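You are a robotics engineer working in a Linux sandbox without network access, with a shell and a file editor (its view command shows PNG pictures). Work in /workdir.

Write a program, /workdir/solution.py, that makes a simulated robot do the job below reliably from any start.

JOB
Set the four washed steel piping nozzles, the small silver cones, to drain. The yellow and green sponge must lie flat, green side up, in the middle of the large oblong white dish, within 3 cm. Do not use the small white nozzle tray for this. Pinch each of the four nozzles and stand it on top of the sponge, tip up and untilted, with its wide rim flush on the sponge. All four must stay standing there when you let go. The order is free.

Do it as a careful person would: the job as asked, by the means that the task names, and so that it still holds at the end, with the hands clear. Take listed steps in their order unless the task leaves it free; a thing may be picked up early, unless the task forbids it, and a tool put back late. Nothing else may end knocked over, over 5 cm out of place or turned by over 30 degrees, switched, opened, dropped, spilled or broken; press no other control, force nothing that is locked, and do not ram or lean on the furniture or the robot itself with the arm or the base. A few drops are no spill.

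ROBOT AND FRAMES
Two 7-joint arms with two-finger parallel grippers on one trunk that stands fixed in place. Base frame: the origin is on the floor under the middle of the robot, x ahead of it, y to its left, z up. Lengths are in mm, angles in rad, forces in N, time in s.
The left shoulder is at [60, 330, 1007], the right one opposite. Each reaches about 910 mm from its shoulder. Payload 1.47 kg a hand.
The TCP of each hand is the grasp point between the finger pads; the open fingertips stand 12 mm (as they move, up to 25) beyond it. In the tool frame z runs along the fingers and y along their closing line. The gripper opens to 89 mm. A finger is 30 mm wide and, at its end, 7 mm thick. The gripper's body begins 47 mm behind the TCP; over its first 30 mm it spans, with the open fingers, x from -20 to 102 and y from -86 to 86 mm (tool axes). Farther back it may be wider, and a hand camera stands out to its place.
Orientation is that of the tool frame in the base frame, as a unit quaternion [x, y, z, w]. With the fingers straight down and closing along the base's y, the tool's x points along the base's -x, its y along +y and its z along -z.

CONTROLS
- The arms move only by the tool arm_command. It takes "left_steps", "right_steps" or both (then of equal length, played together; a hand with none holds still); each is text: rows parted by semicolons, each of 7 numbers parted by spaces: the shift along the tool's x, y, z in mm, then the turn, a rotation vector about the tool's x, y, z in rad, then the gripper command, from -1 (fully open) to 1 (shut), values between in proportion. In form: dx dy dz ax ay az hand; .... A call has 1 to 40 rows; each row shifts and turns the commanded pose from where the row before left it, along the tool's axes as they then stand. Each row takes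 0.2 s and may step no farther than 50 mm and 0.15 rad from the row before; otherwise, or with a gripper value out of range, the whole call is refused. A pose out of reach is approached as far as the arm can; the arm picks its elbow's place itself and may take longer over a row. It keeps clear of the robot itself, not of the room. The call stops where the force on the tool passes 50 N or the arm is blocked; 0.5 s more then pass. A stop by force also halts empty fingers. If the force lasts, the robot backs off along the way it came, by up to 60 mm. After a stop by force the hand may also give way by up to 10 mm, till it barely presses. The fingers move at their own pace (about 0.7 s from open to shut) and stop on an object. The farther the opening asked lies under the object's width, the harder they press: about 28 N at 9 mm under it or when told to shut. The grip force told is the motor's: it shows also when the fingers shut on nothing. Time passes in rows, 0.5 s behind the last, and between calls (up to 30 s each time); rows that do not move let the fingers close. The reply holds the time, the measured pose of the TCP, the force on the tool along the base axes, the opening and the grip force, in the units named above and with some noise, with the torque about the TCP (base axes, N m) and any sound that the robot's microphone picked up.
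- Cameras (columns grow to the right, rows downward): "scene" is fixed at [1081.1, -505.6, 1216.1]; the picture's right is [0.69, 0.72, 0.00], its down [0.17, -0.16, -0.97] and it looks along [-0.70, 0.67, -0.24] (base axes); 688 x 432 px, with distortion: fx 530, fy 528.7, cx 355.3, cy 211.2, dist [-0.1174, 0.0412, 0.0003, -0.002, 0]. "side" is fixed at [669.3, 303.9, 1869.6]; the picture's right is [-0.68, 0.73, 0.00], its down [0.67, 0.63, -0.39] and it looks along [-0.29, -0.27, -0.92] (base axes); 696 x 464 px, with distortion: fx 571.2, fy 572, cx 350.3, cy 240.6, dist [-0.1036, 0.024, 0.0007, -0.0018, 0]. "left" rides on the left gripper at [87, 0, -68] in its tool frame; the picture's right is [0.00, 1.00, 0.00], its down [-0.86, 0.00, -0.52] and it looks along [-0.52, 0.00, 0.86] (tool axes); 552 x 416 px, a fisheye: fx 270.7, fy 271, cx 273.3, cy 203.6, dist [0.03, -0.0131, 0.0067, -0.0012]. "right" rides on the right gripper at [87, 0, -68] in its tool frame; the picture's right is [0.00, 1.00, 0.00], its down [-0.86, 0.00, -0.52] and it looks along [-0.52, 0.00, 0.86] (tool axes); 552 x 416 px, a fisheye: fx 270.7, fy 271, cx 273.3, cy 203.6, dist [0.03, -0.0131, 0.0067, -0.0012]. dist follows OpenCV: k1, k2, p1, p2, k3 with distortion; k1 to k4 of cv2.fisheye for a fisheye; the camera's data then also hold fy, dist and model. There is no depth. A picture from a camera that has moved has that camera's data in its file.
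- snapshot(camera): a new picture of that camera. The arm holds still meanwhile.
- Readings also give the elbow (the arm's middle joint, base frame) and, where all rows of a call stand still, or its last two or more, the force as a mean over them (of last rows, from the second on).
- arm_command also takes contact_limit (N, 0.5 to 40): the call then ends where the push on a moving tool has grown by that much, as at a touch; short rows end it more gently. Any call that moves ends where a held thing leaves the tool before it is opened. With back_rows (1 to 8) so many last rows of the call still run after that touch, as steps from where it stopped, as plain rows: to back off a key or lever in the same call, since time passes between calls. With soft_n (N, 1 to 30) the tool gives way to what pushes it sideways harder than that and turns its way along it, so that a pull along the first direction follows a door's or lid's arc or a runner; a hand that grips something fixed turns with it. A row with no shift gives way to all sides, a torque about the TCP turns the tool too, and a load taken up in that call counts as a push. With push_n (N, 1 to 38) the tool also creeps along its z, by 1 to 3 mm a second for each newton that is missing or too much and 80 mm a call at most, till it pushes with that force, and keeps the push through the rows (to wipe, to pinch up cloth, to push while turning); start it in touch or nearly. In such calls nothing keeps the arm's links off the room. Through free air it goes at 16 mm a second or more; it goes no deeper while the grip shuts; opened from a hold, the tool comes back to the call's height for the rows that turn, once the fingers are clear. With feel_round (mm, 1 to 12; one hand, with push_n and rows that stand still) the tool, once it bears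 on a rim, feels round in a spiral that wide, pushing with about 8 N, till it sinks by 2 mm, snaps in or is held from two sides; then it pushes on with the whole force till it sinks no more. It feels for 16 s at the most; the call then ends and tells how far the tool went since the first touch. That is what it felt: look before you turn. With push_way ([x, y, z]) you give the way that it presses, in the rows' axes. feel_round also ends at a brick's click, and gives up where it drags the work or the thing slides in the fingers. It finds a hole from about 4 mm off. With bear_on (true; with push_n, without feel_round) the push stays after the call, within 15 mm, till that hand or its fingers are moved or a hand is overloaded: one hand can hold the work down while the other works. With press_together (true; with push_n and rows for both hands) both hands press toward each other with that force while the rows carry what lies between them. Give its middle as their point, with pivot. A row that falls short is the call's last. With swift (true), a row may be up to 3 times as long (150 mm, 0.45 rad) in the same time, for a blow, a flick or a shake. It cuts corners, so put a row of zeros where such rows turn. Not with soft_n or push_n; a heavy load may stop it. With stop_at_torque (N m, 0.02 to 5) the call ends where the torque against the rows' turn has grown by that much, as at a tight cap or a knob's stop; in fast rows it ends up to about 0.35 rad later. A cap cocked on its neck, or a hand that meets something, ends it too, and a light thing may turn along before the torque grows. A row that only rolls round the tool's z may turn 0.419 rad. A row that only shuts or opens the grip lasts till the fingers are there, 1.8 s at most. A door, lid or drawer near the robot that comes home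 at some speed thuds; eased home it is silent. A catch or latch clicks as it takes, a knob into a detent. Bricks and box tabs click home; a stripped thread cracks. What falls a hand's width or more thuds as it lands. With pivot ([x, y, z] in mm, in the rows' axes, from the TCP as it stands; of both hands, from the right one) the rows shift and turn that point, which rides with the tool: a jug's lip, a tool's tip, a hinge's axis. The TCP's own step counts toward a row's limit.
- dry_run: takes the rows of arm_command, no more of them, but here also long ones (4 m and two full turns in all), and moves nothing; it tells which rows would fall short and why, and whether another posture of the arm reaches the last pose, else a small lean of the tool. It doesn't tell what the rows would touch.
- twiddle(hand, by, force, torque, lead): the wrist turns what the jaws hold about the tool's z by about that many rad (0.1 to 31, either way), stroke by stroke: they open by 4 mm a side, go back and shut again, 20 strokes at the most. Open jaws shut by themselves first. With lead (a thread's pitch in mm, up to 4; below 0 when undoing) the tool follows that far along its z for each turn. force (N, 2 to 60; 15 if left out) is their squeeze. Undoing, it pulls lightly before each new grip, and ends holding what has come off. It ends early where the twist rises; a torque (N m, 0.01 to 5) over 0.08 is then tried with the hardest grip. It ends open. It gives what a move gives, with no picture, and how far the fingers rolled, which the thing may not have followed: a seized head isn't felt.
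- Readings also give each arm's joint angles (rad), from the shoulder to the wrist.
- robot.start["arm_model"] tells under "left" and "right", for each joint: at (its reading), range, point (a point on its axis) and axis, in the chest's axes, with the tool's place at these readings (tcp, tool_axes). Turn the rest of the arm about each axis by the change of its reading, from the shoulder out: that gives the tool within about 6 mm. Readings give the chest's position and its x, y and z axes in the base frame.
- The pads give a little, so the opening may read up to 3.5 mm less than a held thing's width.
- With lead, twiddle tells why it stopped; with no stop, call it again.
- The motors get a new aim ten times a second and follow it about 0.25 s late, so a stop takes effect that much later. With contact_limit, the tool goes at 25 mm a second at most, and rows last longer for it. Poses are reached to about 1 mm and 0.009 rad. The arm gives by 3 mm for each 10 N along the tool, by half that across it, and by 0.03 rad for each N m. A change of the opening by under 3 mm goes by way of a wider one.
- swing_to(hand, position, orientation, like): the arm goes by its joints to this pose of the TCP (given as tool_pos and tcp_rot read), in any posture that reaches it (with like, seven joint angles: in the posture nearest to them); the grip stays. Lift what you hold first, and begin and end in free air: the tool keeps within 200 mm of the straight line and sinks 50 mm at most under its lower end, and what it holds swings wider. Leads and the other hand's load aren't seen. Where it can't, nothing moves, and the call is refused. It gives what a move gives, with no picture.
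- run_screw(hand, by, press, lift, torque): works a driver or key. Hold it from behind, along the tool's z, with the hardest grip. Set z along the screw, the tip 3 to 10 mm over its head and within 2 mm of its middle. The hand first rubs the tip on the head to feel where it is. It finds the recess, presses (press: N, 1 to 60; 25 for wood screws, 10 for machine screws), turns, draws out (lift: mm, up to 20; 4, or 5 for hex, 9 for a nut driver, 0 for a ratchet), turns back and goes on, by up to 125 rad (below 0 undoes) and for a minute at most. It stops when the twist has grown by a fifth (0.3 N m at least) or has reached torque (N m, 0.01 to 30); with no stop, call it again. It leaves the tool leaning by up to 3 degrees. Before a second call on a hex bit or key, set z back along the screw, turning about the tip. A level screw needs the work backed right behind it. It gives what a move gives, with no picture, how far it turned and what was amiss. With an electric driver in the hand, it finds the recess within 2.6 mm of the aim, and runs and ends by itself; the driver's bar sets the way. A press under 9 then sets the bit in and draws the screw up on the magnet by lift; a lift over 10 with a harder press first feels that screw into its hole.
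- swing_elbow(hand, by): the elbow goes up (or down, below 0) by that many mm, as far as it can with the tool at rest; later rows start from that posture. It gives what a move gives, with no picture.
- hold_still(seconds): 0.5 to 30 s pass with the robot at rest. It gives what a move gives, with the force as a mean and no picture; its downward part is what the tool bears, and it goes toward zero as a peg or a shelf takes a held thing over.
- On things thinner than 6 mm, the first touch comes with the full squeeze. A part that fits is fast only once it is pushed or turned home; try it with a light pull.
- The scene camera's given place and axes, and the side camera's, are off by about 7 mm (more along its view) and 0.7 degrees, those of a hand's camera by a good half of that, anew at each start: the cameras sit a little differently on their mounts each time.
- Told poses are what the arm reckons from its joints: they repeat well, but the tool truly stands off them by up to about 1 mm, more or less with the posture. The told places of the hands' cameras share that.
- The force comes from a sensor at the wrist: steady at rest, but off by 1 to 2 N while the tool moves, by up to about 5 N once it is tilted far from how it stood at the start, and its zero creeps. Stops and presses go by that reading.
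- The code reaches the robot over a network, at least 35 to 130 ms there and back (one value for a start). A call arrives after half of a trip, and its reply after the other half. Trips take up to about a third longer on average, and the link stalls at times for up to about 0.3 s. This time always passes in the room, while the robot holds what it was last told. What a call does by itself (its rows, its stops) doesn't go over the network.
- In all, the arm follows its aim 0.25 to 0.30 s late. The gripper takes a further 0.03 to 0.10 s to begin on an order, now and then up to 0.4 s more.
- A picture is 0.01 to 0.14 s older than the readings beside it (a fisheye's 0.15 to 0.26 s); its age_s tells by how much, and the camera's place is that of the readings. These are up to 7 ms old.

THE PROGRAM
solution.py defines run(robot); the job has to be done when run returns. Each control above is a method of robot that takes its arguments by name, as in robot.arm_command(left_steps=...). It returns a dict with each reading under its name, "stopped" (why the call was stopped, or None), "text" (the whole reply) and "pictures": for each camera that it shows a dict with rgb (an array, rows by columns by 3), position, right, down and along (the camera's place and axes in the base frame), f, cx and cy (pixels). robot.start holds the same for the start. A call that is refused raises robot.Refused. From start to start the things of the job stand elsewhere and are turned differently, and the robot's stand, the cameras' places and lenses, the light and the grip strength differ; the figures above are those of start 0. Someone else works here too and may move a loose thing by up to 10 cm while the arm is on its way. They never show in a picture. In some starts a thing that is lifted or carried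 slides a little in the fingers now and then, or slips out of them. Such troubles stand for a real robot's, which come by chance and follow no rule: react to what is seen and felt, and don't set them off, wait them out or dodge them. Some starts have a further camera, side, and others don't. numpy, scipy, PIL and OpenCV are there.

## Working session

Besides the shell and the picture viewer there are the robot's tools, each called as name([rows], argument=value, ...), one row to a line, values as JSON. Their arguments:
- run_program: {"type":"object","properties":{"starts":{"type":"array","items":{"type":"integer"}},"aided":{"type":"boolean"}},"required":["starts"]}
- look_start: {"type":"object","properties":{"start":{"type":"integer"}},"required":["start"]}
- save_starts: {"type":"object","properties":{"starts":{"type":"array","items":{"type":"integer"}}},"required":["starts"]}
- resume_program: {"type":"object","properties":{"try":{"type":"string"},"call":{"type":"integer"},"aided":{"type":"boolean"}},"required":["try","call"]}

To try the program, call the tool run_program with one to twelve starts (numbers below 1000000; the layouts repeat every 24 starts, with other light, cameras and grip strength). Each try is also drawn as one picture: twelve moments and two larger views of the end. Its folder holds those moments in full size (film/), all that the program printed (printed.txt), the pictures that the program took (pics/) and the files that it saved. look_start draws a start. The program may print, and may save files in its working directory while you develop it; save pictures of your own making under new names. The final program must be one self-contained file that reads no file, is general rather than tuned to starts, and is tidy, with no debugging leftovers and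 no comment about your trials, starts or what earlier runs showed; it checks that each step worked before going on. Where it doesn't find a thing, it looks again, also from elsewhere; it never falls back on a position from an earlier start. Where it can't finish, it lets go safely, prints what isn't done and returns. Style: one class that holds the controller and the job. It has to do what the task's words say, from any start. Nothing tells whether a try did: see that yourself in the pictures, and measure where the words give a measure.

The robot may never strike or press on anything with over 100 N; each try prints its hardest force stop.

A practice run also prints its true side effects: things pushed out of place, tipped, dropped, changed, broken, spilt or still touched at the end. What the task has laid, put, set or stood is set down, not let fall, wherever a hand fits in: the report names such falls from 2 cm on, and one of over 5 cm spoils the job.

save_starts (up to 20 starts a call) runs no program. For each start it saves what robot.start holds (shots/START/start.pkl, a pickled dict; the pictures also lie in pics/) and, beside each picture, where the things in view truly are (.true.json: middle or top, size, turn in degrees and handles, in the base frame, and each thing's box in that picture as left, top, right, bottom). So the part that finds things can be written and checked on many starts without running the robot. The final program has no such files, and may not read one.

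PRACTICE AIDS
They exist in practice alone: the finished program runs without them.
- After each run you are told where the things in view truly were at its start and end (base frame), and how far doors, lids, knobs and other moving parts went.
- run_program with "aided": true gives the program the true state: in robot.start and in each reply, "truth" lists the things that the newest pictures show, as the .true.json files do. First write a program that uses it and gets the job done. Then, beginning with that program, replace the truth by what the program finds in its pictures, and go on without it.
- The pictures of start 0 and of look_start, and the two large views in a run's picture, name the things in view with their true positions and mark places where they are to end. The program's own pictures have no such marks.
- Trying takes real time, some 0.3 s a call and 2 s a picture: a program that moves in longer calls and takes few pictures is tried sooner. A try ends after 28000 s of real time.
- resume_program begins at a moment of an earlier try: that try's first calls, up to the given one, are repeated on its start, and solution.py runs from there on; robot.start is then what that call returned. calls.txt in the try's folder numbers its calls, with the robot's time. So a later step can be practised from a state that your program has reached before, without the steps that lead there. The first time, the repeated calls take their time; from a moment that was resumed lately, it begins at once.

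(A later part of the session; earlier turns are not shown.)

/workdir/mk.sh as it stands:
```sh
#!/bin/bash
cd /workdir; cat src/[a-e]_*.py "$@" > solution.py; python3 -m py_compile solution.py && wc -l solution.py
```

```bash
cd /workdir && ./mk.sh && wc -l solution.py src/* && sed -n 1,420p solution.py
```

```text
1185 solution.py
  1185 solution.py
   247 src/a_geo.py
   119 src/b_cam.py
   147 src/c_box.py
   125 src/d_noz.py
   547 src/e_job.py
  2370 total
"""Lay the sponge in the large dish and stand the four piping nozzles on it.

Lengths are in mm and angles in rad, in the robot's base frame. A pose is an array of the
TCP's x, y and z, the heading (where the camera's side of the hand faces) and the lean of
the fingers that way.
"""
from contextlib import suppress
from itertools import combinations, product
from types import SimpleNamespace as Record

import cv2
import numpy as np
from scipy import ndimage
from scipy.optimize import least_squares
from scipy.spatial.transform import Rotation

UP = np.array([0.0, 0.0, 1.0])
DEG = np.pi / 180
SIDE = {"left": 1, "right": -1}

SPONGE = Record(name="sponge", length=90, width=60, height=32, corner=7)
DISH = Record(name="dish", length=200, width=130, height=20, corner=9)
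TRAY = Record(name="nozzle tray", length=130, width=75, height=20, corner=9)
WALL = 4  # thickness of the dish's and the tray's walls and floor
NOZZLE_HEIGHT = 34
NOZZLE_RADIUS = 10.3
NOZZLE_TAPER = 0.21  # radius lost for each mm of height
SPOTS = np.array([(-27, -13.5), (-9, 13.5), (9, -13.5), (27, 13.5)])  # a zigzag leaves the fingers room

SHOULDER = np.array([60, 330, 1007])
SPAN = 640  # the most that is asked of an arm from its shoulder to its wrist
EASY_POSTURE = [0.5, 0, 0, 1.6, 0, 1.4, 0]
OPEN = 89
PAD_HALF = 15
ROW_TIME = 0.2
ROUNDS = 30
SPARE_LEAN = 12 * DEG  # a nozzle that is set down this tilted settles on its rim by itself
OFF_MIDDLE = 27  # how far from the dish's middle the sponge may be seen to lie
TURNS = np.arange(0, 360, 15) * DEG
# Pinches on a lying nozzle: its tip's turn from the heading in degrees, and its rim's shift along the pads.
HOLDS = (*product((0,), (8, -8, -26, -36)), *product((180,), (-8, 0, 26, 36)),
         *product((78, 90, 102, 258, 270, 282), (-8, 0, 8)))
# Where the left hand's camera surveys the counter from: x, y, z, heading and lean in degrees.
SURVEY = ((430, 60, 1330, -110, 15), (560, -20, 1380, -35, 31), (600, 170, 1300, 45, 20),
          (480, 40, 1200, -40, 50), (500, 40, 1160, 10, -5))


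# ---------------------------------------------------------------- geometry

def wrap(angle, period=2 * np.pi):
    return (angle + period / 2) % period - period / 2


def unit(angle):
    return np.array([np.cos(angle), np.sin(angle), 0.0])


def bearing(vector):
    return np.arctan2(vector[1], vector[0])


def apart(a, b):
    """Level distance between points."""
    return np.linalg.norm(np.subtract(a, b)[..., :2], axis=-1)


def at_height(point, z):
    return np.array([point[0], point[1], z])


def attitude(heading, lean):
    """The tool's axes, as columns."""
    ahead = unit(heading)
    return np.column_stack([np.cos(lean) * ahead + np.sin(lean) * UP,
                            unit(heading - np.pi / 2),
                            np.sin(lean) * ahead - np.cos(lean) * UP])


def level_axes(yaw):
    return np.array([unit(yaw), unit(yaw + np.pi / 2)])


def to_world(box, local):
    """Points given along and across a box, at the height of its top."""
    return box.top + np.asarray(local) @ level_axes(box.yaw)


def to_local(box, points):
    return (points - box.top) @ level_axes(box.yaw).T


def outside(box, points):
    """Level distance of points from a box's outline, below 0 within it."""
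    size = box.size
    over = np.abs(to_local(box, points)) - [size.length / 2, size.width / 2] + size.corner
    return (np.linalg.norm(np.maximum(over, 0), axis=-1)
            + np.minimum(over.max(axis=-1), 0) - size.corner)


def fingertip(opening):
    """How far the fingers reach beyond the TCP: they swing on 55 mm links."""
    return np.sqrt(55 ** 2 - (opening / 2 - 9) ** 2) - 30


def tool_axes(pose):
    return attitude(*pose[3:])


def carried(points, pose):
    """Where points given in the tool's frame are at this pose."""
    return pose[:3] + points @ tool_axes(pose).T


def pose_with(offset, point, heading, lean):
    """The pose that has the offset, given in the tool's frame, at the point."""
    return np.r_[point - attitude(heading, lean) @ offset, heading, lean]


def raised(pose, by):
    return pose + [0, 0, by, 0, 0]


def shoulder(hand):
    return SHOULDER * [1, SIDE[hand], 1]


def twist(hand, pose):
    """How far the heading is turned from straight out along the arm."""
    return wrap(pose[3] - bearing(pose[:3] - shoulder(hand)))


def wrist(hand, pose):
    """The wrist joint: 247 mm behind the TCP and 76 mm off the tool's axis, toward the shoulder."""
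    along = tool_axes(pose)[:, 2]
    flange = pose[:3] - 247 * along
    inward = np.cross(along, np.cross(shoulder(hand) - flange, along))
    return flange + 76 * inward / np.linalg.norm(inward)


def reaches(hand, pose):
    return np.linalg.norm(wrist(hand, pose) - shoulder(hand)) < SPAN and abs(twist(hand, pose)) < 150 * DEG


def leaned_out(hand, pose):
    """The pose with as much more lean as it takes to reach it."""
    while not reaches(hand, pose) and pose[4] < 60 * DEG:
        pose = pose + [0, 0, 0, 0, 2 * DEG]
    return pose


def upright(base, score):
    return Record(base=base, middle=base, axis=UP, fallen=False, score=score)


def fallen(middle, yaw, score):
    """A nozzle that lies with its middle over this point and its tip that way."""
    return Record(base=middle + NOZZLE_RADIUS * UP - NOZZLE_HEIGHT / 2 * unit(yaw), middle=middle,
                  axis=attitude(yaw, -np.arctan(NOZZLE_TAPER))[:, 0], fallen=True, score=score)


def rolled(nozzle, angle):
    """A fallen nozzle after it has rolled by this angle round the apex of its cone."""
    yaw, arm = bearing(nozzle.axis), NOZZLE_RADIUS / NOZZLE_TAPER - NOZZLE_HEIGHT / 2
    return fallen(nozzle.middle + arm * (unit(yaw) - unit(yaw + angle)), yaw + angle, nozzle.score)


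def cone_points(nozzle):
    """Rings of points on a nozzle, from its rim to its tip."""
    across = unit(bearing(nozzle.axis) + np.pi / 2)
    ring = np.outer(np.cos(TURNS), across) + np.outer(np.sin(TURNS), np.cross(nozzle.axis, across))
    return np.vstack([nozzle.base + along * nozzle.axis + (NOZZLE_RADIUS - NOZZLE_TAPER * along) * ring
                      for along in np.linspace(0, NOZZLE_HEIGHT, 6)])


def hand_shape(opening):
    """Points on and between the fingers, on their links and on the gripper's body, in the tool's frame."""
    half, tip = opening / 2, fingertip(opening)
    points = np.array([
        *product(np.linspace(-PAD_HALF, PAD_HALF, 7), np.arange(half + 9, 0, -4.5), tip - np.arange(0, 41, 10)),
        *product((-12, 12), (half + 20, half + 35), (tip - 42, tip - 60)),
        *product(np.linspace(-20, 102, 7), (10, 35, 60, 86), (-47,)),
        *product((-42,), (0, 15, 30), np.arange(-160, -99, 15))])
    return np.vstack([points, points * [1, -1, 1]])


def clearance(things, points):
    """How far the nearest of the points is from the nearest rim, sponge or nozzle."""
    least = np.inf
    for thing in things:
        if hasattr(thing, "axis"):
            along = (points - thing.base) @ thing.axis
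            aside = np.linalg.norm(points - thing.base - along[..., None] * thing.axis, axis=-1)
            aside -= NOZZLE_RADIUS - NOZZLE_TAPER * along
            beyond = np.maximum(along - NOZZLE_HEIGHT, -along)
        else:
            aside = outside(thing, points)
            if thing.size is not SPONGE:
                aside = np.abs(aside + WALL / 2) - WALL / 2
            beyond = 1.5 * (points[..., 2] - thing.top[2])  # heights are known better than places
        least = np.minimum(least, np.maximum(aside, beyond).min(axis=-1))
    return least


def lifted_clear(pose, shape, things, margin):
    while clearance(things, carried(shape, pose)) < margin:
        pose = raised(pose, 4)
    return pose


def make_grip(footprint, width, shut, play, lean, shift, over, aside=0):
    """A pinch on a thing whose foot is shifted along the pads and aside from their middle, the
    fingertips' lowest corner being over it by so much. The offset is the foot in the tool's frame."""
    level = attitude(0, lean)
    height = over + PAD_HALF * abs(np.sin(lean)) + shift * np.sin(lean)
    offset = [shift, aside, fingertip(width(height))] - height * UP @ level
    sole = offset + footprint @ level[:2]
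    return Record(lean=lean, offset=offset, load=np.vstack([sole, sole + NOZZLE_RADIUS * UP @ level]),
                  shut=shut, open=width(height) + play)


def nozzle_grip(lean, shift, over):
    rim = NOZZLE_RADIUS * np.array([unit(angle)[:2] for angle in np.arange(0, 360, 30) * DEG])
    return make_grip(rim, lambda height: 2 * (NOZZLE_RADIUS - NOZZLE_TAPER * height),
                     0, 10, lean, shift, over)


def fallen_grip(turn, lean, shift, play):
    """For a lying nozzle whose tip is turned so from the heading; its foot is under its rim."""
    body = cone_points(fallen(NOZZLE_HEIGHT / 2 * unit(turn), turn, 0))[:, :2]
    pinched = body[np.abs(body[:, 0] + shift) < PAD_HALF, 1]
    grip = make_grip(body[::3], lambda height: np.ptp(pinched), max(0, np.ptp(pinched) - 10), play, lean, shift, 1,
                     (pinched.min() + pinched.max()) / 2)
    grip.turn, grip.cover = turn, len(pinched) / len(body)
    return grip


def fingertip_touch(heading, lean, shift):
    """No pinch but a touch, with the point of the shut fingers' end that is shifted so along them."""
    return Record(heading=heading, lean=lean, offset=np.array([shift, 0, fingertip(0)]), open=0)


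def sponge_grip(lean, over):
    sole = np.array(list(product(np.linspace(-0.5, 0.5, 9) * SPONGE.length,
                                 np.linspace(-0.5, 0.5, 7) * SPONGE.width)))
    return make_grip(sole, lambda height: SPONGE.width, SPONGE.width - 10, 20, lean, -13 * np.tan(lean), over)


# ---------------------------------------------------------------- hand camera

def remount(view, mount):
    """Set a view's camera pose from the told one and the mount's error (shift, turn)."""
    view.eye = view.told_eye + view.told_axes @ mount[:3]
    view.axes = view.told_axes @ Rotation.from_rotvec(mount[3:]).as_matrix()


def make_view(picture, pose, opening, mount, load=None):
    """A fisheye picture with its camera and a mask of what the hand and its load leave free."""
    rgb = np.asarray(picture["rgb"], np.float32)
    axes = np.column_stack([picture["right"], picture["down"], picture["along"]])
    view = Record(rgb=rgb, grey=rgb.mean(axis=2), dist=np.array(picture["dist"], float),
                  focal=np.array([picture["f"], picture["fy"]]),
                  middle=np.array([picture["cx"], picture["cy"]]),
                  told_eye=np.array(picture["position"], float),
                  told_axes=Rotation.from_matrix(axes).as_matrix())
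    remount(view, mount)
    rows, columns = np.indices(rgb.shape[:2])
    off_axis = np.hypot(columns - view.middle[0], rows - view.middle[1]) / view.focal[0]
    view.free = (off_axis < 1.05).astype(np.float32)
    half, tip = opening / 2, fingertip(opening)
    parts = [((-24, 24), (-70, 70), (-75, -48))]
    for side in (1, -1):
        parts.append(((-16, 16), (side * (half - 1), side * (half + 11)), (tip - 42, tip + 1)))
        parts.append(((-12, 12), (side * (half - 1), side * (half + 35)), (-70, tip - 38)))
    for part in parts:
        hide(view, carried(np.array(list(product(*part))), pose), 1 if load is None else 8)
    if load is not None:
        hide(view, np.vstack([carried(load, raised(pose, by)) for by in (-8, NOZZLE_HEIGHT)]), 6)
    return view


def hide(view, points, margin=1):
    """Mark what lies behind the points' hull, grown by so many pixels, as unseen."""
    hull = cv2.convexHull(project(view, points).astype(np.int32))
    cv2.fillConvexPoly(view.free, hull, 0)
    cv2.polylines(view.free, [hull], True, 0, 2 * margin)


def distort(view, angle):
    return angle * (1 + angle ** 2 * np.polyval(view.dist[::-1], angle ** 2))


def project(view, points):
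    seen = (points - view.eye) @ view.axes
    aside = np.maximum(np.hypot(seen[..., 0], seen[..., 1]), 1e-9)
    scale = distort(view, np.minimum(np.arctan2(aside, seen[..., 2]), 1.6)) / aside
    return view.middle + view.focal * seen[..., :2] * scale[..., None]


def sample(image, pixels):
    """The image's values at a two-dimensional array of pixels."""
    return cv2.remap(image, pixels.astype(np.float32), None, cv2.INTER_LINEAR)


def level_grid(middle, reach, step):
    """A square grid of points on a level plane: rows run along y, columns along x."""
    ticks = np.arange(-reach, reach + step / 2, step)
    x, y = np.meshgrid(ticks, ticks)
    return np.stack([x, y, np.zeros_like(x)], axis=-1) + middle


def cast(eye, points, z):
    """Where the rays from the eye through the points meet the level z."""
    rays = points - eye
    return eye + rays * ((z - eye[2]) / rays[..., 2:])


def landmarks(view):
    """SIFT features of the view, redrawn as if looking straight down: camera rays, descriptors."""
    depth, reach = 300, 380
    grid = level_grid(view.eye - UP * depth, reach, 1)
    pixels = project(view, grid)
    free = cv2.erode((sample(view.free, pixels) > 0.99).astype(np.uint8), np.ones((9, 9)))
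    grey = sample(view.grey, pixels)
    grey = np.clip(grey * 110 / np.median(grey[free > 0]), 0, 255).astype(np.uint8)
    keys, descriptors = cv2.SIFT_create(3000, enable_precise_upscale=True).detectAndCompute(grey, free)
    rays = np.array([(key.pt[0] - reach, key.pt[1] - reach, -depth) for key in keys])
    return rays.reshape(-1, 3) @ view.axes, descriptors


def calibrate(views):
    """The mount error and counter height that make the counter's grain agree in all views."""
    marks = [landmarks(view) for view in views]
    pairs = []
    for (a, (rays_a, desc_a)), (b, (rays_b, desc_b)) in combinations(zip(views, marks), 2):
        if min(len(rays_a), len(rays_b)) < 2:
            continue
        good = [best for best, second in cv2.BFMatcher().knnMatch(desc_a, desc_b, k=2)
                if best.distance < 0.7 * second.distance]
        pairs.append((a, rays_a[[m.queryIdx for m in good]], b, rays_b[[m.trainIdx for m in good]]))
    if not pairs:
        return None

    def gaps(guess):
        for view in views:
            remount(view, guess[:6])
        return np.concatenate([(cast(a.eye, a.eye + rays_a @ a.axes.T, guess[6])
                                - cast(b.eye, b.eye + rays_b @ b.axes.T, guess[6]))[:, :2]
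                               for a, rays_a, b, rays_b in pairs])

    def agreeing(guess, within):
        return np.linalg.norm(gaps(guess), axis=1) < within

    heights = np.arange(500, min(view.eye[2] for view in views) - 100, 5)
    guess = max((np.r_[np.zeros(6), z] for z in heights), key=lambda g: agreeing(g, 12).sum())
    likely = np.array([4, 4, 4, 0.007, 0.007, 0.007])
    for within in (20, 4, 2):
        kept = agreeing(guess, within)
        if kept.sum() < 60:
            return None
        guess = least_squares(lambda g: np.r_[gaps(g)[kept].ravel(), 3 * g[:6] / likely], guess,
                              loss="soft_l1", x_scale=np.r_[likely, 4]).x
    for view in views:
        remount(view, guess[:6])
    return guess[:6], guess[6]


# ---------------------------------------------------------------- sponge, dish and tray

def greenness(view):
    red, green, blue = np.log(cv2.GaussianBlur(view.rgb, (0, 0), 0.8) + 8).transpose(2, 0, 1)
    return np.minimum(green - red, green - blue)


def shade(view, size):
    """An image in which a box of this kind stands out from what lies around it."""
    return greenness(view) if size is SPONGE else np.log(view.grey + 15)


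def outline(size):
    """Points on the straight sides of a box and their outward normals, in its own axes."""
    points, normals = [], []
    for normal in ((1, 0), (0, 1), (-1, 0), (0, -1)):
        out, along = (size.length, size.width) if normal[0] else (size.width, size.length)
        span = along / 2 - size.corner - 2
        for offset in np.linspace(-span, span, int(span / 2)):
            points.append(np.multiply(normal, out / 2) + np.multiply(normal[::-1], offset))
            normals.append(normal)
    return np.array(points), np.array(normals, float)


def fit_box(views, guess, windows=(9, 5, 3)):
    """Move a box until its silhouette lies on edges; support is the share of it that does."""
    box = Record(size=guess.size, top=guess.top.copy(), yaw=guess.yaw, support=0.0)
    local, local_normals = outline(box.size)
    levers = local[:, 0] * local_normals[:, 1] - local[:, 1] * local_normals[:, 0]
    slopes = np.column_stack([local_normals, levers / 50, np.ones(len(local))])
    wall = 6 if box.size is SPONGE else box.size.height - 3
    images = [shade(view, box.size) for view in views]
    for window in windows:
        offsets = np.arange(-window - 2, window + 2.1, 0.25)
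        normals = local_normals @ level_axes(box.yaw)
        rows, shifts, strengths = [], [], []
        for view, image in zip(views, images):
            points = to_world(box, local)
            points[np.sum((view.eye - points) * normals, axis=1) > 0] -= UP * wall
            lines = points[:, None] + normals[:, None] * offsets[:, None]
            seen = sample(view.free, project(view, lines)).min(axis=1) > 0.99
            profile = np.mean([sample(image, project(view, lines + np.cross(UP, normals)[:, None] * s))
                               for s in (-3, -1, 1, 3)], axis=0)
            fall = (profile[:, :-10] - profile[:, 10:])[seen]
            rows.append(slopes[seen])
            shifts.append(offsets[5:-5][fall.argmax(axis=1)])
            strengths.append(fall.max(axis=1))
        rows, shifts, strengths = map(np.concatenate, (rows, shifts, strengths))
        strong = strengths > 0.06
        if strong.sum() < len(local) / 3:
            return box
        weights = np.clip(strengths / np.median(strengths[strong]), 0, 1) ** 2 * strong
        change = least_squares(lambda c: np.r_[(rows @ c - shifts) * weights, 0.1 * c[:3], c[3]],
                               np.zeros(4), loss="soft_l1", f_scale=0.3).x
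```

```bash
cd /workdir && sed -n 420,800p solution.py
```

```text
                               np.zeros(4), loss="soft_l1", f_scale=0.3).x
        box.top, box.yaw = to_world(box, change[:2]), box.yaw + change[2] / 50
    on_edge = strong & (np.abs(rows @ change - shifts) < 1.3)
    if abs(change[3]) < 3 and np.abs(rows[on_edge, :2]).sum(axis=0).min() >= 5:
        box.support = on_edge.mean()
    return box


def sponge_guesses(view, z):
    step = 1.5
    grid = level_grid(at_height(view.eye, z), 1.3 * (view.eye[2] - z), step)
    green = sample(greenness(view) * view.free, project(view, grid)) > 0.18
    green = cv2.morphologyEx(green.astype(np.uint8), cv2.MORPH_OPEN, np.ones((5, 5)))
    for contour in cv2.findContours(green, cv2.RETR_EXTERNAL, cv2.CHAIN_APPROX_SIMPLE)[0]:
        if 0.6 < cv2.contourArea(contour) * step ** 2 / (SPONGE.length * SPONGE.width) < 1.6:
            (x, y), (a, b), angle = cv2.minAreaRect(contour)
            yield Record(size=SPONGE, top=grid[0, 0] + [x * step, y * step, 0],
                         yaw=angle * DEG + (a < b) * np.pi / 2)


def white_guesses(view, z, size):
    """Rectangles of this size that are brighter than what is around and end at their corners."""
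    step = 3
    grid = level_grid(at_height(view.eye, z), 1.2 * (view.eye[2] - z) + 30, step)
    pixels = project(view, grid)
    light = sample(cv2.GaussianBlur(shade(view, size), (0, 0), 1), pixels)
    light = cv2.morphologyEx(light, cv2.MORPH_OPEN, np.ones((2, 2)))
    layers = np.dstack([light, sample(view.free, pixels)])
    half = np.round(np.array([size.width, size.length]) / 2 / step).astype(int)
    middle = (len(grid) - 1) / 2
    found = []
    for degrees in range(0, 180, 3):
        turn = cv2.getRotationMatrix2D((middle, middle), degrees, 1)
        turned, free = cv2.warpAffine(layers, turn, light.shape).transpose(2, 0, 1)
        score = 0
        for axis, sign in product((0, 1), (1, -1)):
            along = 1 - axis
            fall = np.roll(turned, sign, axis) - np.roll(turned, -sign, axis)
            fall = np.clip(fall, -0.5, 0.5) * np.roll(free, 2, axis) * np.roll(free, -2, axis)
            side = np.maximum(ndimage.uniform_filter1d(fall, 2 * half[along] - 3, along), 0)
            stub = np.maximum(ndimage.uniform_filter1d(fall, 11, along) - 0.15, 0)
            overrun = np.roll(stub, half[along] + 7, along) + np.roll(stub, -half[along] - 7, along)
            score = score + np.roll(side - overrun, -sign * half[axis], axis)
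        row, column = np.unravel_index(score.argmax(), score.shape)
        offset = (np.array([column, row]) - middle) * step @ level_axes(degrees * DEG)
        found.append(Record(size=size, top=grid.mean(axis=(0, 1)) + offset, yaw=degrees * DEG,
                            score=score.max()))
    return [guess for guess in distinct(found, "top", 10)[:3] if guess.score > 0.8]


def distinct(things, place, spacing):
    """The things, best first, without those that a better one stands close to."""
    kept = []
    for thing in sorted(things, key=lambda t: -t.score):
        if all(apart(getattr(thing, place), getattr(other, place)) > spacing for other in kept):
            kept.append(thing)
    return kept


def without(views, boxes, whole):
    """Copies of the views in which the boxes' edges and walls, or all of them, count as unseen."""
    corners = np.array([(1, 1), (1, -1), (-1, -1), (-1, 1), (1, 1)])
    views = [Record(**{**vars(view), "free": view.free.copy()}) for view in views]
    for view, box, side in product(views, boxes, range(4)):
        ends, half = corners[side:side + 2], np.array([box.size.length, box.size.width]) / 2
        top = to_world(box, np.vstack([ends * (half + 1), ends * (half - WALL - 1) * (not whole)]))
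        turned_away = (view.eye - top[0]) @ (top.mean(axis=0) - box.top) < 0
        depth = 0 if box.size is SPONGE and turned_away else box.size.height - WALL * turned_away
        hide(view, np.vstack([top, top - UP * depth]))
    return views


def find_box(views, last, z, others):
    """The box, at its last place or elsewhere beside the others with its top at the height z, or None."""
    fits = [] if last.top is None else [fit_box(views, last)]
    if not fits or fits[0].support < 0.8:
        for view in without(views, others, True):
            guesses = sponge_guesses(view, z) if last.size is SPONGE else white_guesses(view, z, last.size)
            fits += [fit_box(views, guess) for guess in guesses]
    fits = [box for box in fits if box.support > 0.55 and all(outside(other, box.top) > 0 for other in others)]
    return max(fits, key=lambda box: box.support, default=None)


def sponge_stays(view, sponge, nozzles):
    """Whether the view is green where the sponge should be, and only there, as far as it shows."""
    for nozzle in nozzles:
        hide(view, cone_points(nozzle), 8)
    grid = level_grid(sponge.top, 75, 2)
    pixels = project(view, grid)
    green, gap = sample(greenness(view), pixels) > 0.15, outside(sponge, grid)
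    wrong = np.where(green, gap > 10, gap < -4) & (sample(view.free, pixels) > 0.99)
    return wrong.sum() < 25


# ---------------------------------------------------------------- nozzles

def disc(diameter):
    return cv2.getStructuringElement(cv2.MORPH_ELLIPSE, (diameter, diameter))


def dark_tips(view, floor):
    """Nozzles standing at the height floor, by their tips' holes, which are black from above."""
    step, z = 0.5, floor + NOZZLE_HEIGHT - 1
    grid = level_grid(at_height(view.eye, z), 0.45 * (view.eye[2] - z), step)
    pixels = project(view, grid)
    light = cv2.GaussianBlur(sample(view.rgb[..., 1], pixels), (0, 0), 1) + 3
    dark = 1 - light / cv2.morphologyEx(light, cv2.MORPH_CLOSE, disc(31))
    free = cv2.erode(sample(view.free, pixels), disc(9), borderValue=0) > 0.99
    tips = []
    for black in (dark > 0.75, dark > 0.6):
        labels, count = ndimage.label(cv2.dilate(black.astype(np.uint8), disc(5)))
        for label in range(1, count + 1):
            hole = (labels == label) & black
            middle, radius = cv2.minEnclosingCircle(grid[hole][:, :2].astype(np.float32))
            around = np.abs(apart(grid[..., :2], middle) - radius - 2) < 1
            if free[hole].all() and radius < 7 and light[hole].min() < 0.35 * np.percentile(light[around], 30):
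                tips.append(upright(at_height(middle, floor), -apart(middle, view.eye[:2])))
    return tips


def blur(image, sigma):
    return cv2.GaussianBlur(image.astype(np.float32), (0, 0), sigma)


def detail(image, mask, fine, coarse):
    """What is between the two sizes in the masked part of an image."""
    return (blur(image, fine) - blur(image * mask, coarse) / (blur(mask, coarse) + 1e-3)) * mask


def correlate(image, kernel):
    return cv2.filter2D(image.astype(np.float32), -1, kernel.astype(np.float32),
                        borderType=cv2.BORDER_CONSTANT)


def peaks(score, least):
    return zip(*np.nonzero((score > least) & (score == ndimage.maximum_filter(score, 15))))


def redrawn(views, grid):
    """Each view's logarithmic brightness on the grid, and where the view shows the grid."""
    pixels = [project(view, grid) for view in views]
    return (np.array([sample(np.log(view.grey + 10), at) for view, at in zip(views, pixels)]),
            np.array([cv2.erode(sample(view.free, at), disc(5)) > 0.99 for view, at in zip(views, pixels)]))


def streaked_cones(views, middle, reach):
    """Nozzles lying at the middle's height, by the streaks of light that run toward their tips."""
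    step, half = 0.75, NOZZLE_HEIGHT / 2
    grid = level_grid(middle, reach, step)
    lights, seen = redrawn(views, grid + UP * NOZZLE_RADIUS)
    dy, dx = (np.array([detail(slope, mask, 0.7, 3) for slope, mask in zip(slopes, seen)])
              for slopes in np.gradient(lights, axis=(1, 2)))
    doubled = (dx + 1j * dy) ** 2  # with the angle doubled, rising and falling slopes add up
    doubled /= (np.abs(doubled) + 0.03 ** 2) * np.maximum(seen.sum(axis=0), len(views) / 2)
    direction, strength = doubled.sum(axis=0), np.abs(doubled).sum(axis=0)
    yaws, scores = np.arange(0, 360, 6) * DEG, []
    for yaw in yaws:
        along, across = (level_grid(0 * UP, 33, step) @ level_axes(yaw).T).transpose(2, 0, 1)
        radius = NOZZLE_RADIUS - NOZZLE_TAPER * (along + half)
        body = (np.abs(along - 2) < half - 2) & (np.abs(across) < radius)
        ends = (np.abs(np.abs(along) - half - 9) < 6) & (np.abs(across) < 7)
        streak = -np.exp(2j * (yaw - np.arctan2(across * NOZZLE_TAPER, radius) * body))
        zones = body & (across < 0), body & (across > 0), ends
        fits = [correlate(direction.real, streak.real * zone) + correlate(direction.imag, streak.imag * zone)
                for zone in zones]
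        flanks = [2 * fit - correlate(strength, zone) for fit, zone in zip(fits, zones[:2])]
        scores.append((sum(flanks) / 2 + np.minimum(*flanks) - np.maximum(fits[2], 0)) / body.sum())
    best, yaw = np.max(scores, axis=0), yaws[np.argmax(scores, axis=0)]
    return [fallen(grid[at], yaw[at], best[at]) for at in peaks(best, -0.1)]


def gaps_in_grain(views, middle, reach):
    """Nozzles standing on the counter, as round patches where the views disagree on its grain."""
    step = 0.75
    grid = level_grid(middle, reach, step)
    lights, seen = redrawn(views, grid)
    smooth = np.array([blur(light, 2) for light in lights])
    glare = smooth > np.where(seen, smooth, np.inf).min(axis=0) + 1
    seen &= ~np.array([cv2.dilate(cv2.erode(mask.astype(np.uint8), disc(13)), disc(25)) > 0 for mask in glare])
    grains = [detail(light, mask, 1.2, 3.5) for light, mask in zip(lights, seen)]
    agreement, pairs = np.zeros((2, *grid.shape[:2]))
    for (a, seen_a), (b, seen_b) in combinations(zip(grains, seen), 2):
        both = seen_a & seen_b
        agreement += both * blur(2 * a * b, 2.5) / (blur((a * a + b * b) * both, 2.5) + 0.002)
        pairs += both
    radius = np.linalg.norm(level_grid(0 * UP, 27, step), axis=-1)
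    zones = [zone / zone.sum() for zone in (radius < NOZZLE_RADIUS, np.abs(radius - 21) < 6)]
    shares = [correlate(pairs > 0, zone) for zone in zones]
    inner, outer = (correlate(agreement / np.maximum(pairs, 1), zone) / np.maximum(share, 0.3)
                    for zone, share in zip(zones, shares))
    score = (outer - inner) * (shares[0] > 0.6) * (outer > 0.55)
    return [upright(grid[at], score[at]) for at in peaks(score, 0.4)]


def nozzles_seen(views, boxes, middle, reach):
    """All nozzles that the views show around a point of the counter; the sponge is the first box."""
    def floor(point):
        box = next((box for box in boxes if outside(box, point) < 0), None)
        return counter if box is None else box.top[2] if box.size is SPONGE else counter + WALL

    counter = middle[2]
    gaps = [gap for gap in gaps_in_grain(without(views, boxes, True), middle, reach + 20)
            if floor(gap.base) == counter]
    lying, standing = [], [gap for gap in gaps if gap.score > 0.55]
    for z in (counter + WALL, boxes[0].top[2]):
        for cone in streaked_cones(without(views, boxes, False), at_height(middle, z), reach):
            under = floor(cone.middle)
            in_gap = under == counter and any(apart(cone.middle, gap.middle) < 18 for gap in gaps)
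            if abs(under - z) <= WALL + 1 and (cone.score > 0.235 or in_gap):
                lying.append(fallen(at_height(cone.middle, under), bearing(cone.axis), cone.score))
        standing += [tip for view in views for tip in dark_tips(view, z) if floor(tip.base) == z
                     and all(abs(outside(box, tip.base)) > (6 if box.size is SPONGE else 10) for box in boxes)
                     and all(apart(tip.base, view.eye) < apart(tip.base, other.eye) + 15 for other in views)]
    lying = distinct(lying, "middle", 18)
    standing = [nozzle for nozzle in distinct(standing, "middle", 15)
                if clearance(lying, nozzle.base[None] + UP * NOZZLE_RADIUS) > 6]
    return [nozzle for nozzle in lying + standing if apart(nozzle.middle, middle) < reach]


# ---------------------------------------------------------------- the job

class Job:
    """Works in rounds: look, move one thing, look again. A step that fails raises RuntimeError."""

    def __init__(self, robot):
        self.robot = robot
        self.readings = robot.start
        self.hand = "right"
        self.opening = OPEN
        self.grip = None
        self.mounts = {}
        self.counter = None
        self.sponge, self.dish, self.tray = (Record(size=size, top=None, yaw=0.0)
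                                             for size in (SPONGE, DISH, TRAY))
        self.on_sponge, self.in_tray, self.strays = [], [], []
        self.sponge_home = None
        self.let_go_at = None
        self.failures = []
        self.balked = None

    # ---- moving

    def reading(self, name):
        return self.readings[f"{self.hand}_{name}"]

    def axes(self):
        return Rotation.from_quat(self.reading("tcp_rot")).as_matrix()

    def pose(self):
        axes = self.axes()
        return np.r_[self.reading("tool_pos"), np.arctan2(axes[0, 1], -axes[1, 1]),
                     np.arctan2(axes[2, 0], -axes[2, 2])]

    def unwound(self, pose):
        """The pose with its heading counted so that turns between poses spare the wrist's stop."""
        outward = bearing(pose[:3] - shoulder(self.hand))
        return np.r_[pose[:3], outward + twist(self.hand, pose), pose[4]]

    def command(self, *poses, speed=200, opening=None, rest=0, **options):
        """Go through the poses in straight lines; returns why the arm stopped early, if it did."""
        self.opening = self.opening if opening is None else opening
        last, axes, rows = self.unwound(self.pose()), self.axes(), []
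        for goal in map(self.unwound, poses):
            count = max(np.linalg.norm((goal - last)[:3]) / (speed * ROW_TIME),
                        np.linalg.norm((goal - last)[3:]) / 0.13)
            for pose in np.linspace(last, goal, int(count) + 2)[1:]:
                turn = Rotation.from_matrix(axes.T @ tool_axes(pose)).as_rotvec()
                rows.append([*(pose - last)[:3] @ axes, *turn])
                last, axes = pose, tool_axes(pose)
        rows = [" ".join(f"{value:.4f}" for value in (*row, 1 - 2 * self.opening / OPEN))
                for row in rows + [[0] * 6] * rest]
        for first in range(0, len(rows), 40):
            steps = {f"{self.hand}_steps": ";".join(rows[first:first + 40])}
            self.readings = self.robot.arm_command(**steps, **options)
            if self.readings["stopped"]:
                break
        return self.readings["stopped"]

    def move(self, *poses, **options):
        """A move that has to arrive, with what is held still in the fingers."""
        stopped = self.command(*poses, **options)
        if stopped and not self.grip and "left the tool" in stopped:
            stopped = self.command(*poses, **options)
        self.check_hold()
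        if stopped or (poses and np.linalg.norm((self.pose() - poses[-1])[:3]) > 5):
            raise RuntimeError(f"the {self.hand} hand did not arrive: {stopped or 'out of reach'}")

    def check_hold(self):
        if self.grip and (self.reading("gripper_force") < 0.7 or self.reading("opening") < 1.2):
            self.grip, self.let_go_at = None, self.pose()[:3]
            raise RuntimeError("nothing is between the fingers")

    def fly(self, goal, **options):
        """Take the empty hand to a pose, passing high over the things unless it is near."""
        start = self.pose()
        z = max(start[2], goal[2], self.counter + 130 if apart(start, goal) > 80 else 0)
        z = max(lifted_clear(raised(pose, z - pose[2]), hand_shape(OPEN), self.things(), 8)[2]
                for pose in np.linspace(self.unwound(start), self.unwound(goal), 12))
        corners = [leaned_out(self.hand, raised(pose, z - pose[2])) for pose in (start, goal)
                   if z > pose[2] + 3]
        self.move(*corners, leaned_out(self.hand, goal), **options)

    def park(self):
        start, side = self.pose(), SIDE[self.hand]
        self.command(raised(start, 20) - np.r_[80 * tool_axes(start)[:, 2], 0, 0],
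                     np.array([300, 470 * side, 1250, -100 * DEG * side, 0]), opening=OPEN)

    def rise(self, z, speed):
        """Go up to the height z, veering away from the shoulder's stop if the arm is near it."""
        pose, turn = self.pose(), self.reading("joint angles")[0]
        veer = (abs(turn) > 2.9) * 0.5 * unit(bearing(pose[:3] - shoulder(self.hand)) - np.sign(turn) * np.pi / 2)
        if pose[2] < z:
            self.command(leaned_out(self.hand, pose + (z - pose[2]) * np.r_[UP + veer, 0, 0]), speed=speed)

    def untwist(self):
        """Undo the winding of the shoulder's joints against each other, which runs them into their stops."""
        if abs(self.reading("joint angles")[2]) > 0.7:
            self.rise(self.counter + 220, 150)
            with suppress(self.robot.Refused):
                if self.pose()[2] > self.counter + 150:
                    self.readings = self.robot.swing_to(hand=self.hand, position=self.reading("tool_pos"),
                                                        orientation=self.reading("tcp_rot"), like=EASY_POSTURE)

    def use(self, hand):
        if hand != self.hand:
            self.park()
            self.hand = hand
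        if hand not in self.mounts:
            self.survey()

    def best_hand(self):
        """The hand that has to stretch least for what is still to do, unless it has just found no grip."""
        def effort(hand):
            sources = [nozzle.base for nozzle in self.in_tray + self.strays]
            if not sources and len(self.on_sponge) < len(SPOTS):
                sources = to_world(self.tray, [(-45, 0), (45, 0)])
            return (max(720, apart(self.dish.top, shoulder(hand)) - 30,
                        *(apart(source, shoulder(hand)) for source in sources))
                    + 25 * (hand != self.hand))
        return min((hand for hand in SIDE if hand != self.balked), key=effort)

    # ---- looking

    def things(self, but=None):
        return [thing for thing in (self.sponge, self.dish, self.tray, *self.on_sponge,
                                    *self.in_tray, *self.strays) if thing is not but]

    def view(self):
        picture = self.robot.snapshot(camera=self.hand)["pictures"][self.hand]
        return make_view(picture, self.pose(), self.reading("opening"),
                         self.mounts.get(self.hand, np.zeros(6)), self.grip and self.grip.load)

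    def camera(self):
        """The hand camera's place in the tool's frame."""
        start = self.robot.start
        axes = Rotation.from_quat(start[f"{self.hand}_tcp_rot"]).as_matrix()
        return np.subtract(start["pictures"][self.hand]["position"],
                           start[f"{self.hand}_tool_pos"]) @ axes

    def look(self, point, height):
        """A view from so high over the point, or from as near to there as the arm gets."""
        self.untwist()
        heading = bearing(point - shoulder(self.hand))
        leans = np.arange(30 if apart(point, shoulder(self.hand)) > 500 else 15, 56, 5) * DEG
        poses = (pose_with(self.camera(), point + UP * height - short * unit(heading), heading, lean)
                 for short in range(0, 1000, 10) for lean in leans)
        poses = (lifted_clear(pose, hand_shape(OPEN), self.things(), 12) for pose in poses)
        self.fly(next(pose for pose in poses if reaches(self.hand, pose)), opening=OPEN, rest=2)
        return self.view()

    def survey(self):
        """Look over the whole counter; the first time, that also calibrates the hand's camera."""
        side, views = SIDE[self.hand], []
        for x, y, z, heading, lean in SURVEY:
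            pose = pose_with(self.camera(), (x, y * side, z), heading * DEG * side, lean * DEG)
            self.move(pose, opening=OPEN, rest=2)
            views.append(self.view())
        if self.hand not in self.mounts:
            calibration = calibrate(views)
            if calibration is None:
                raise RuntimeError("the counter cannot be made out")
```

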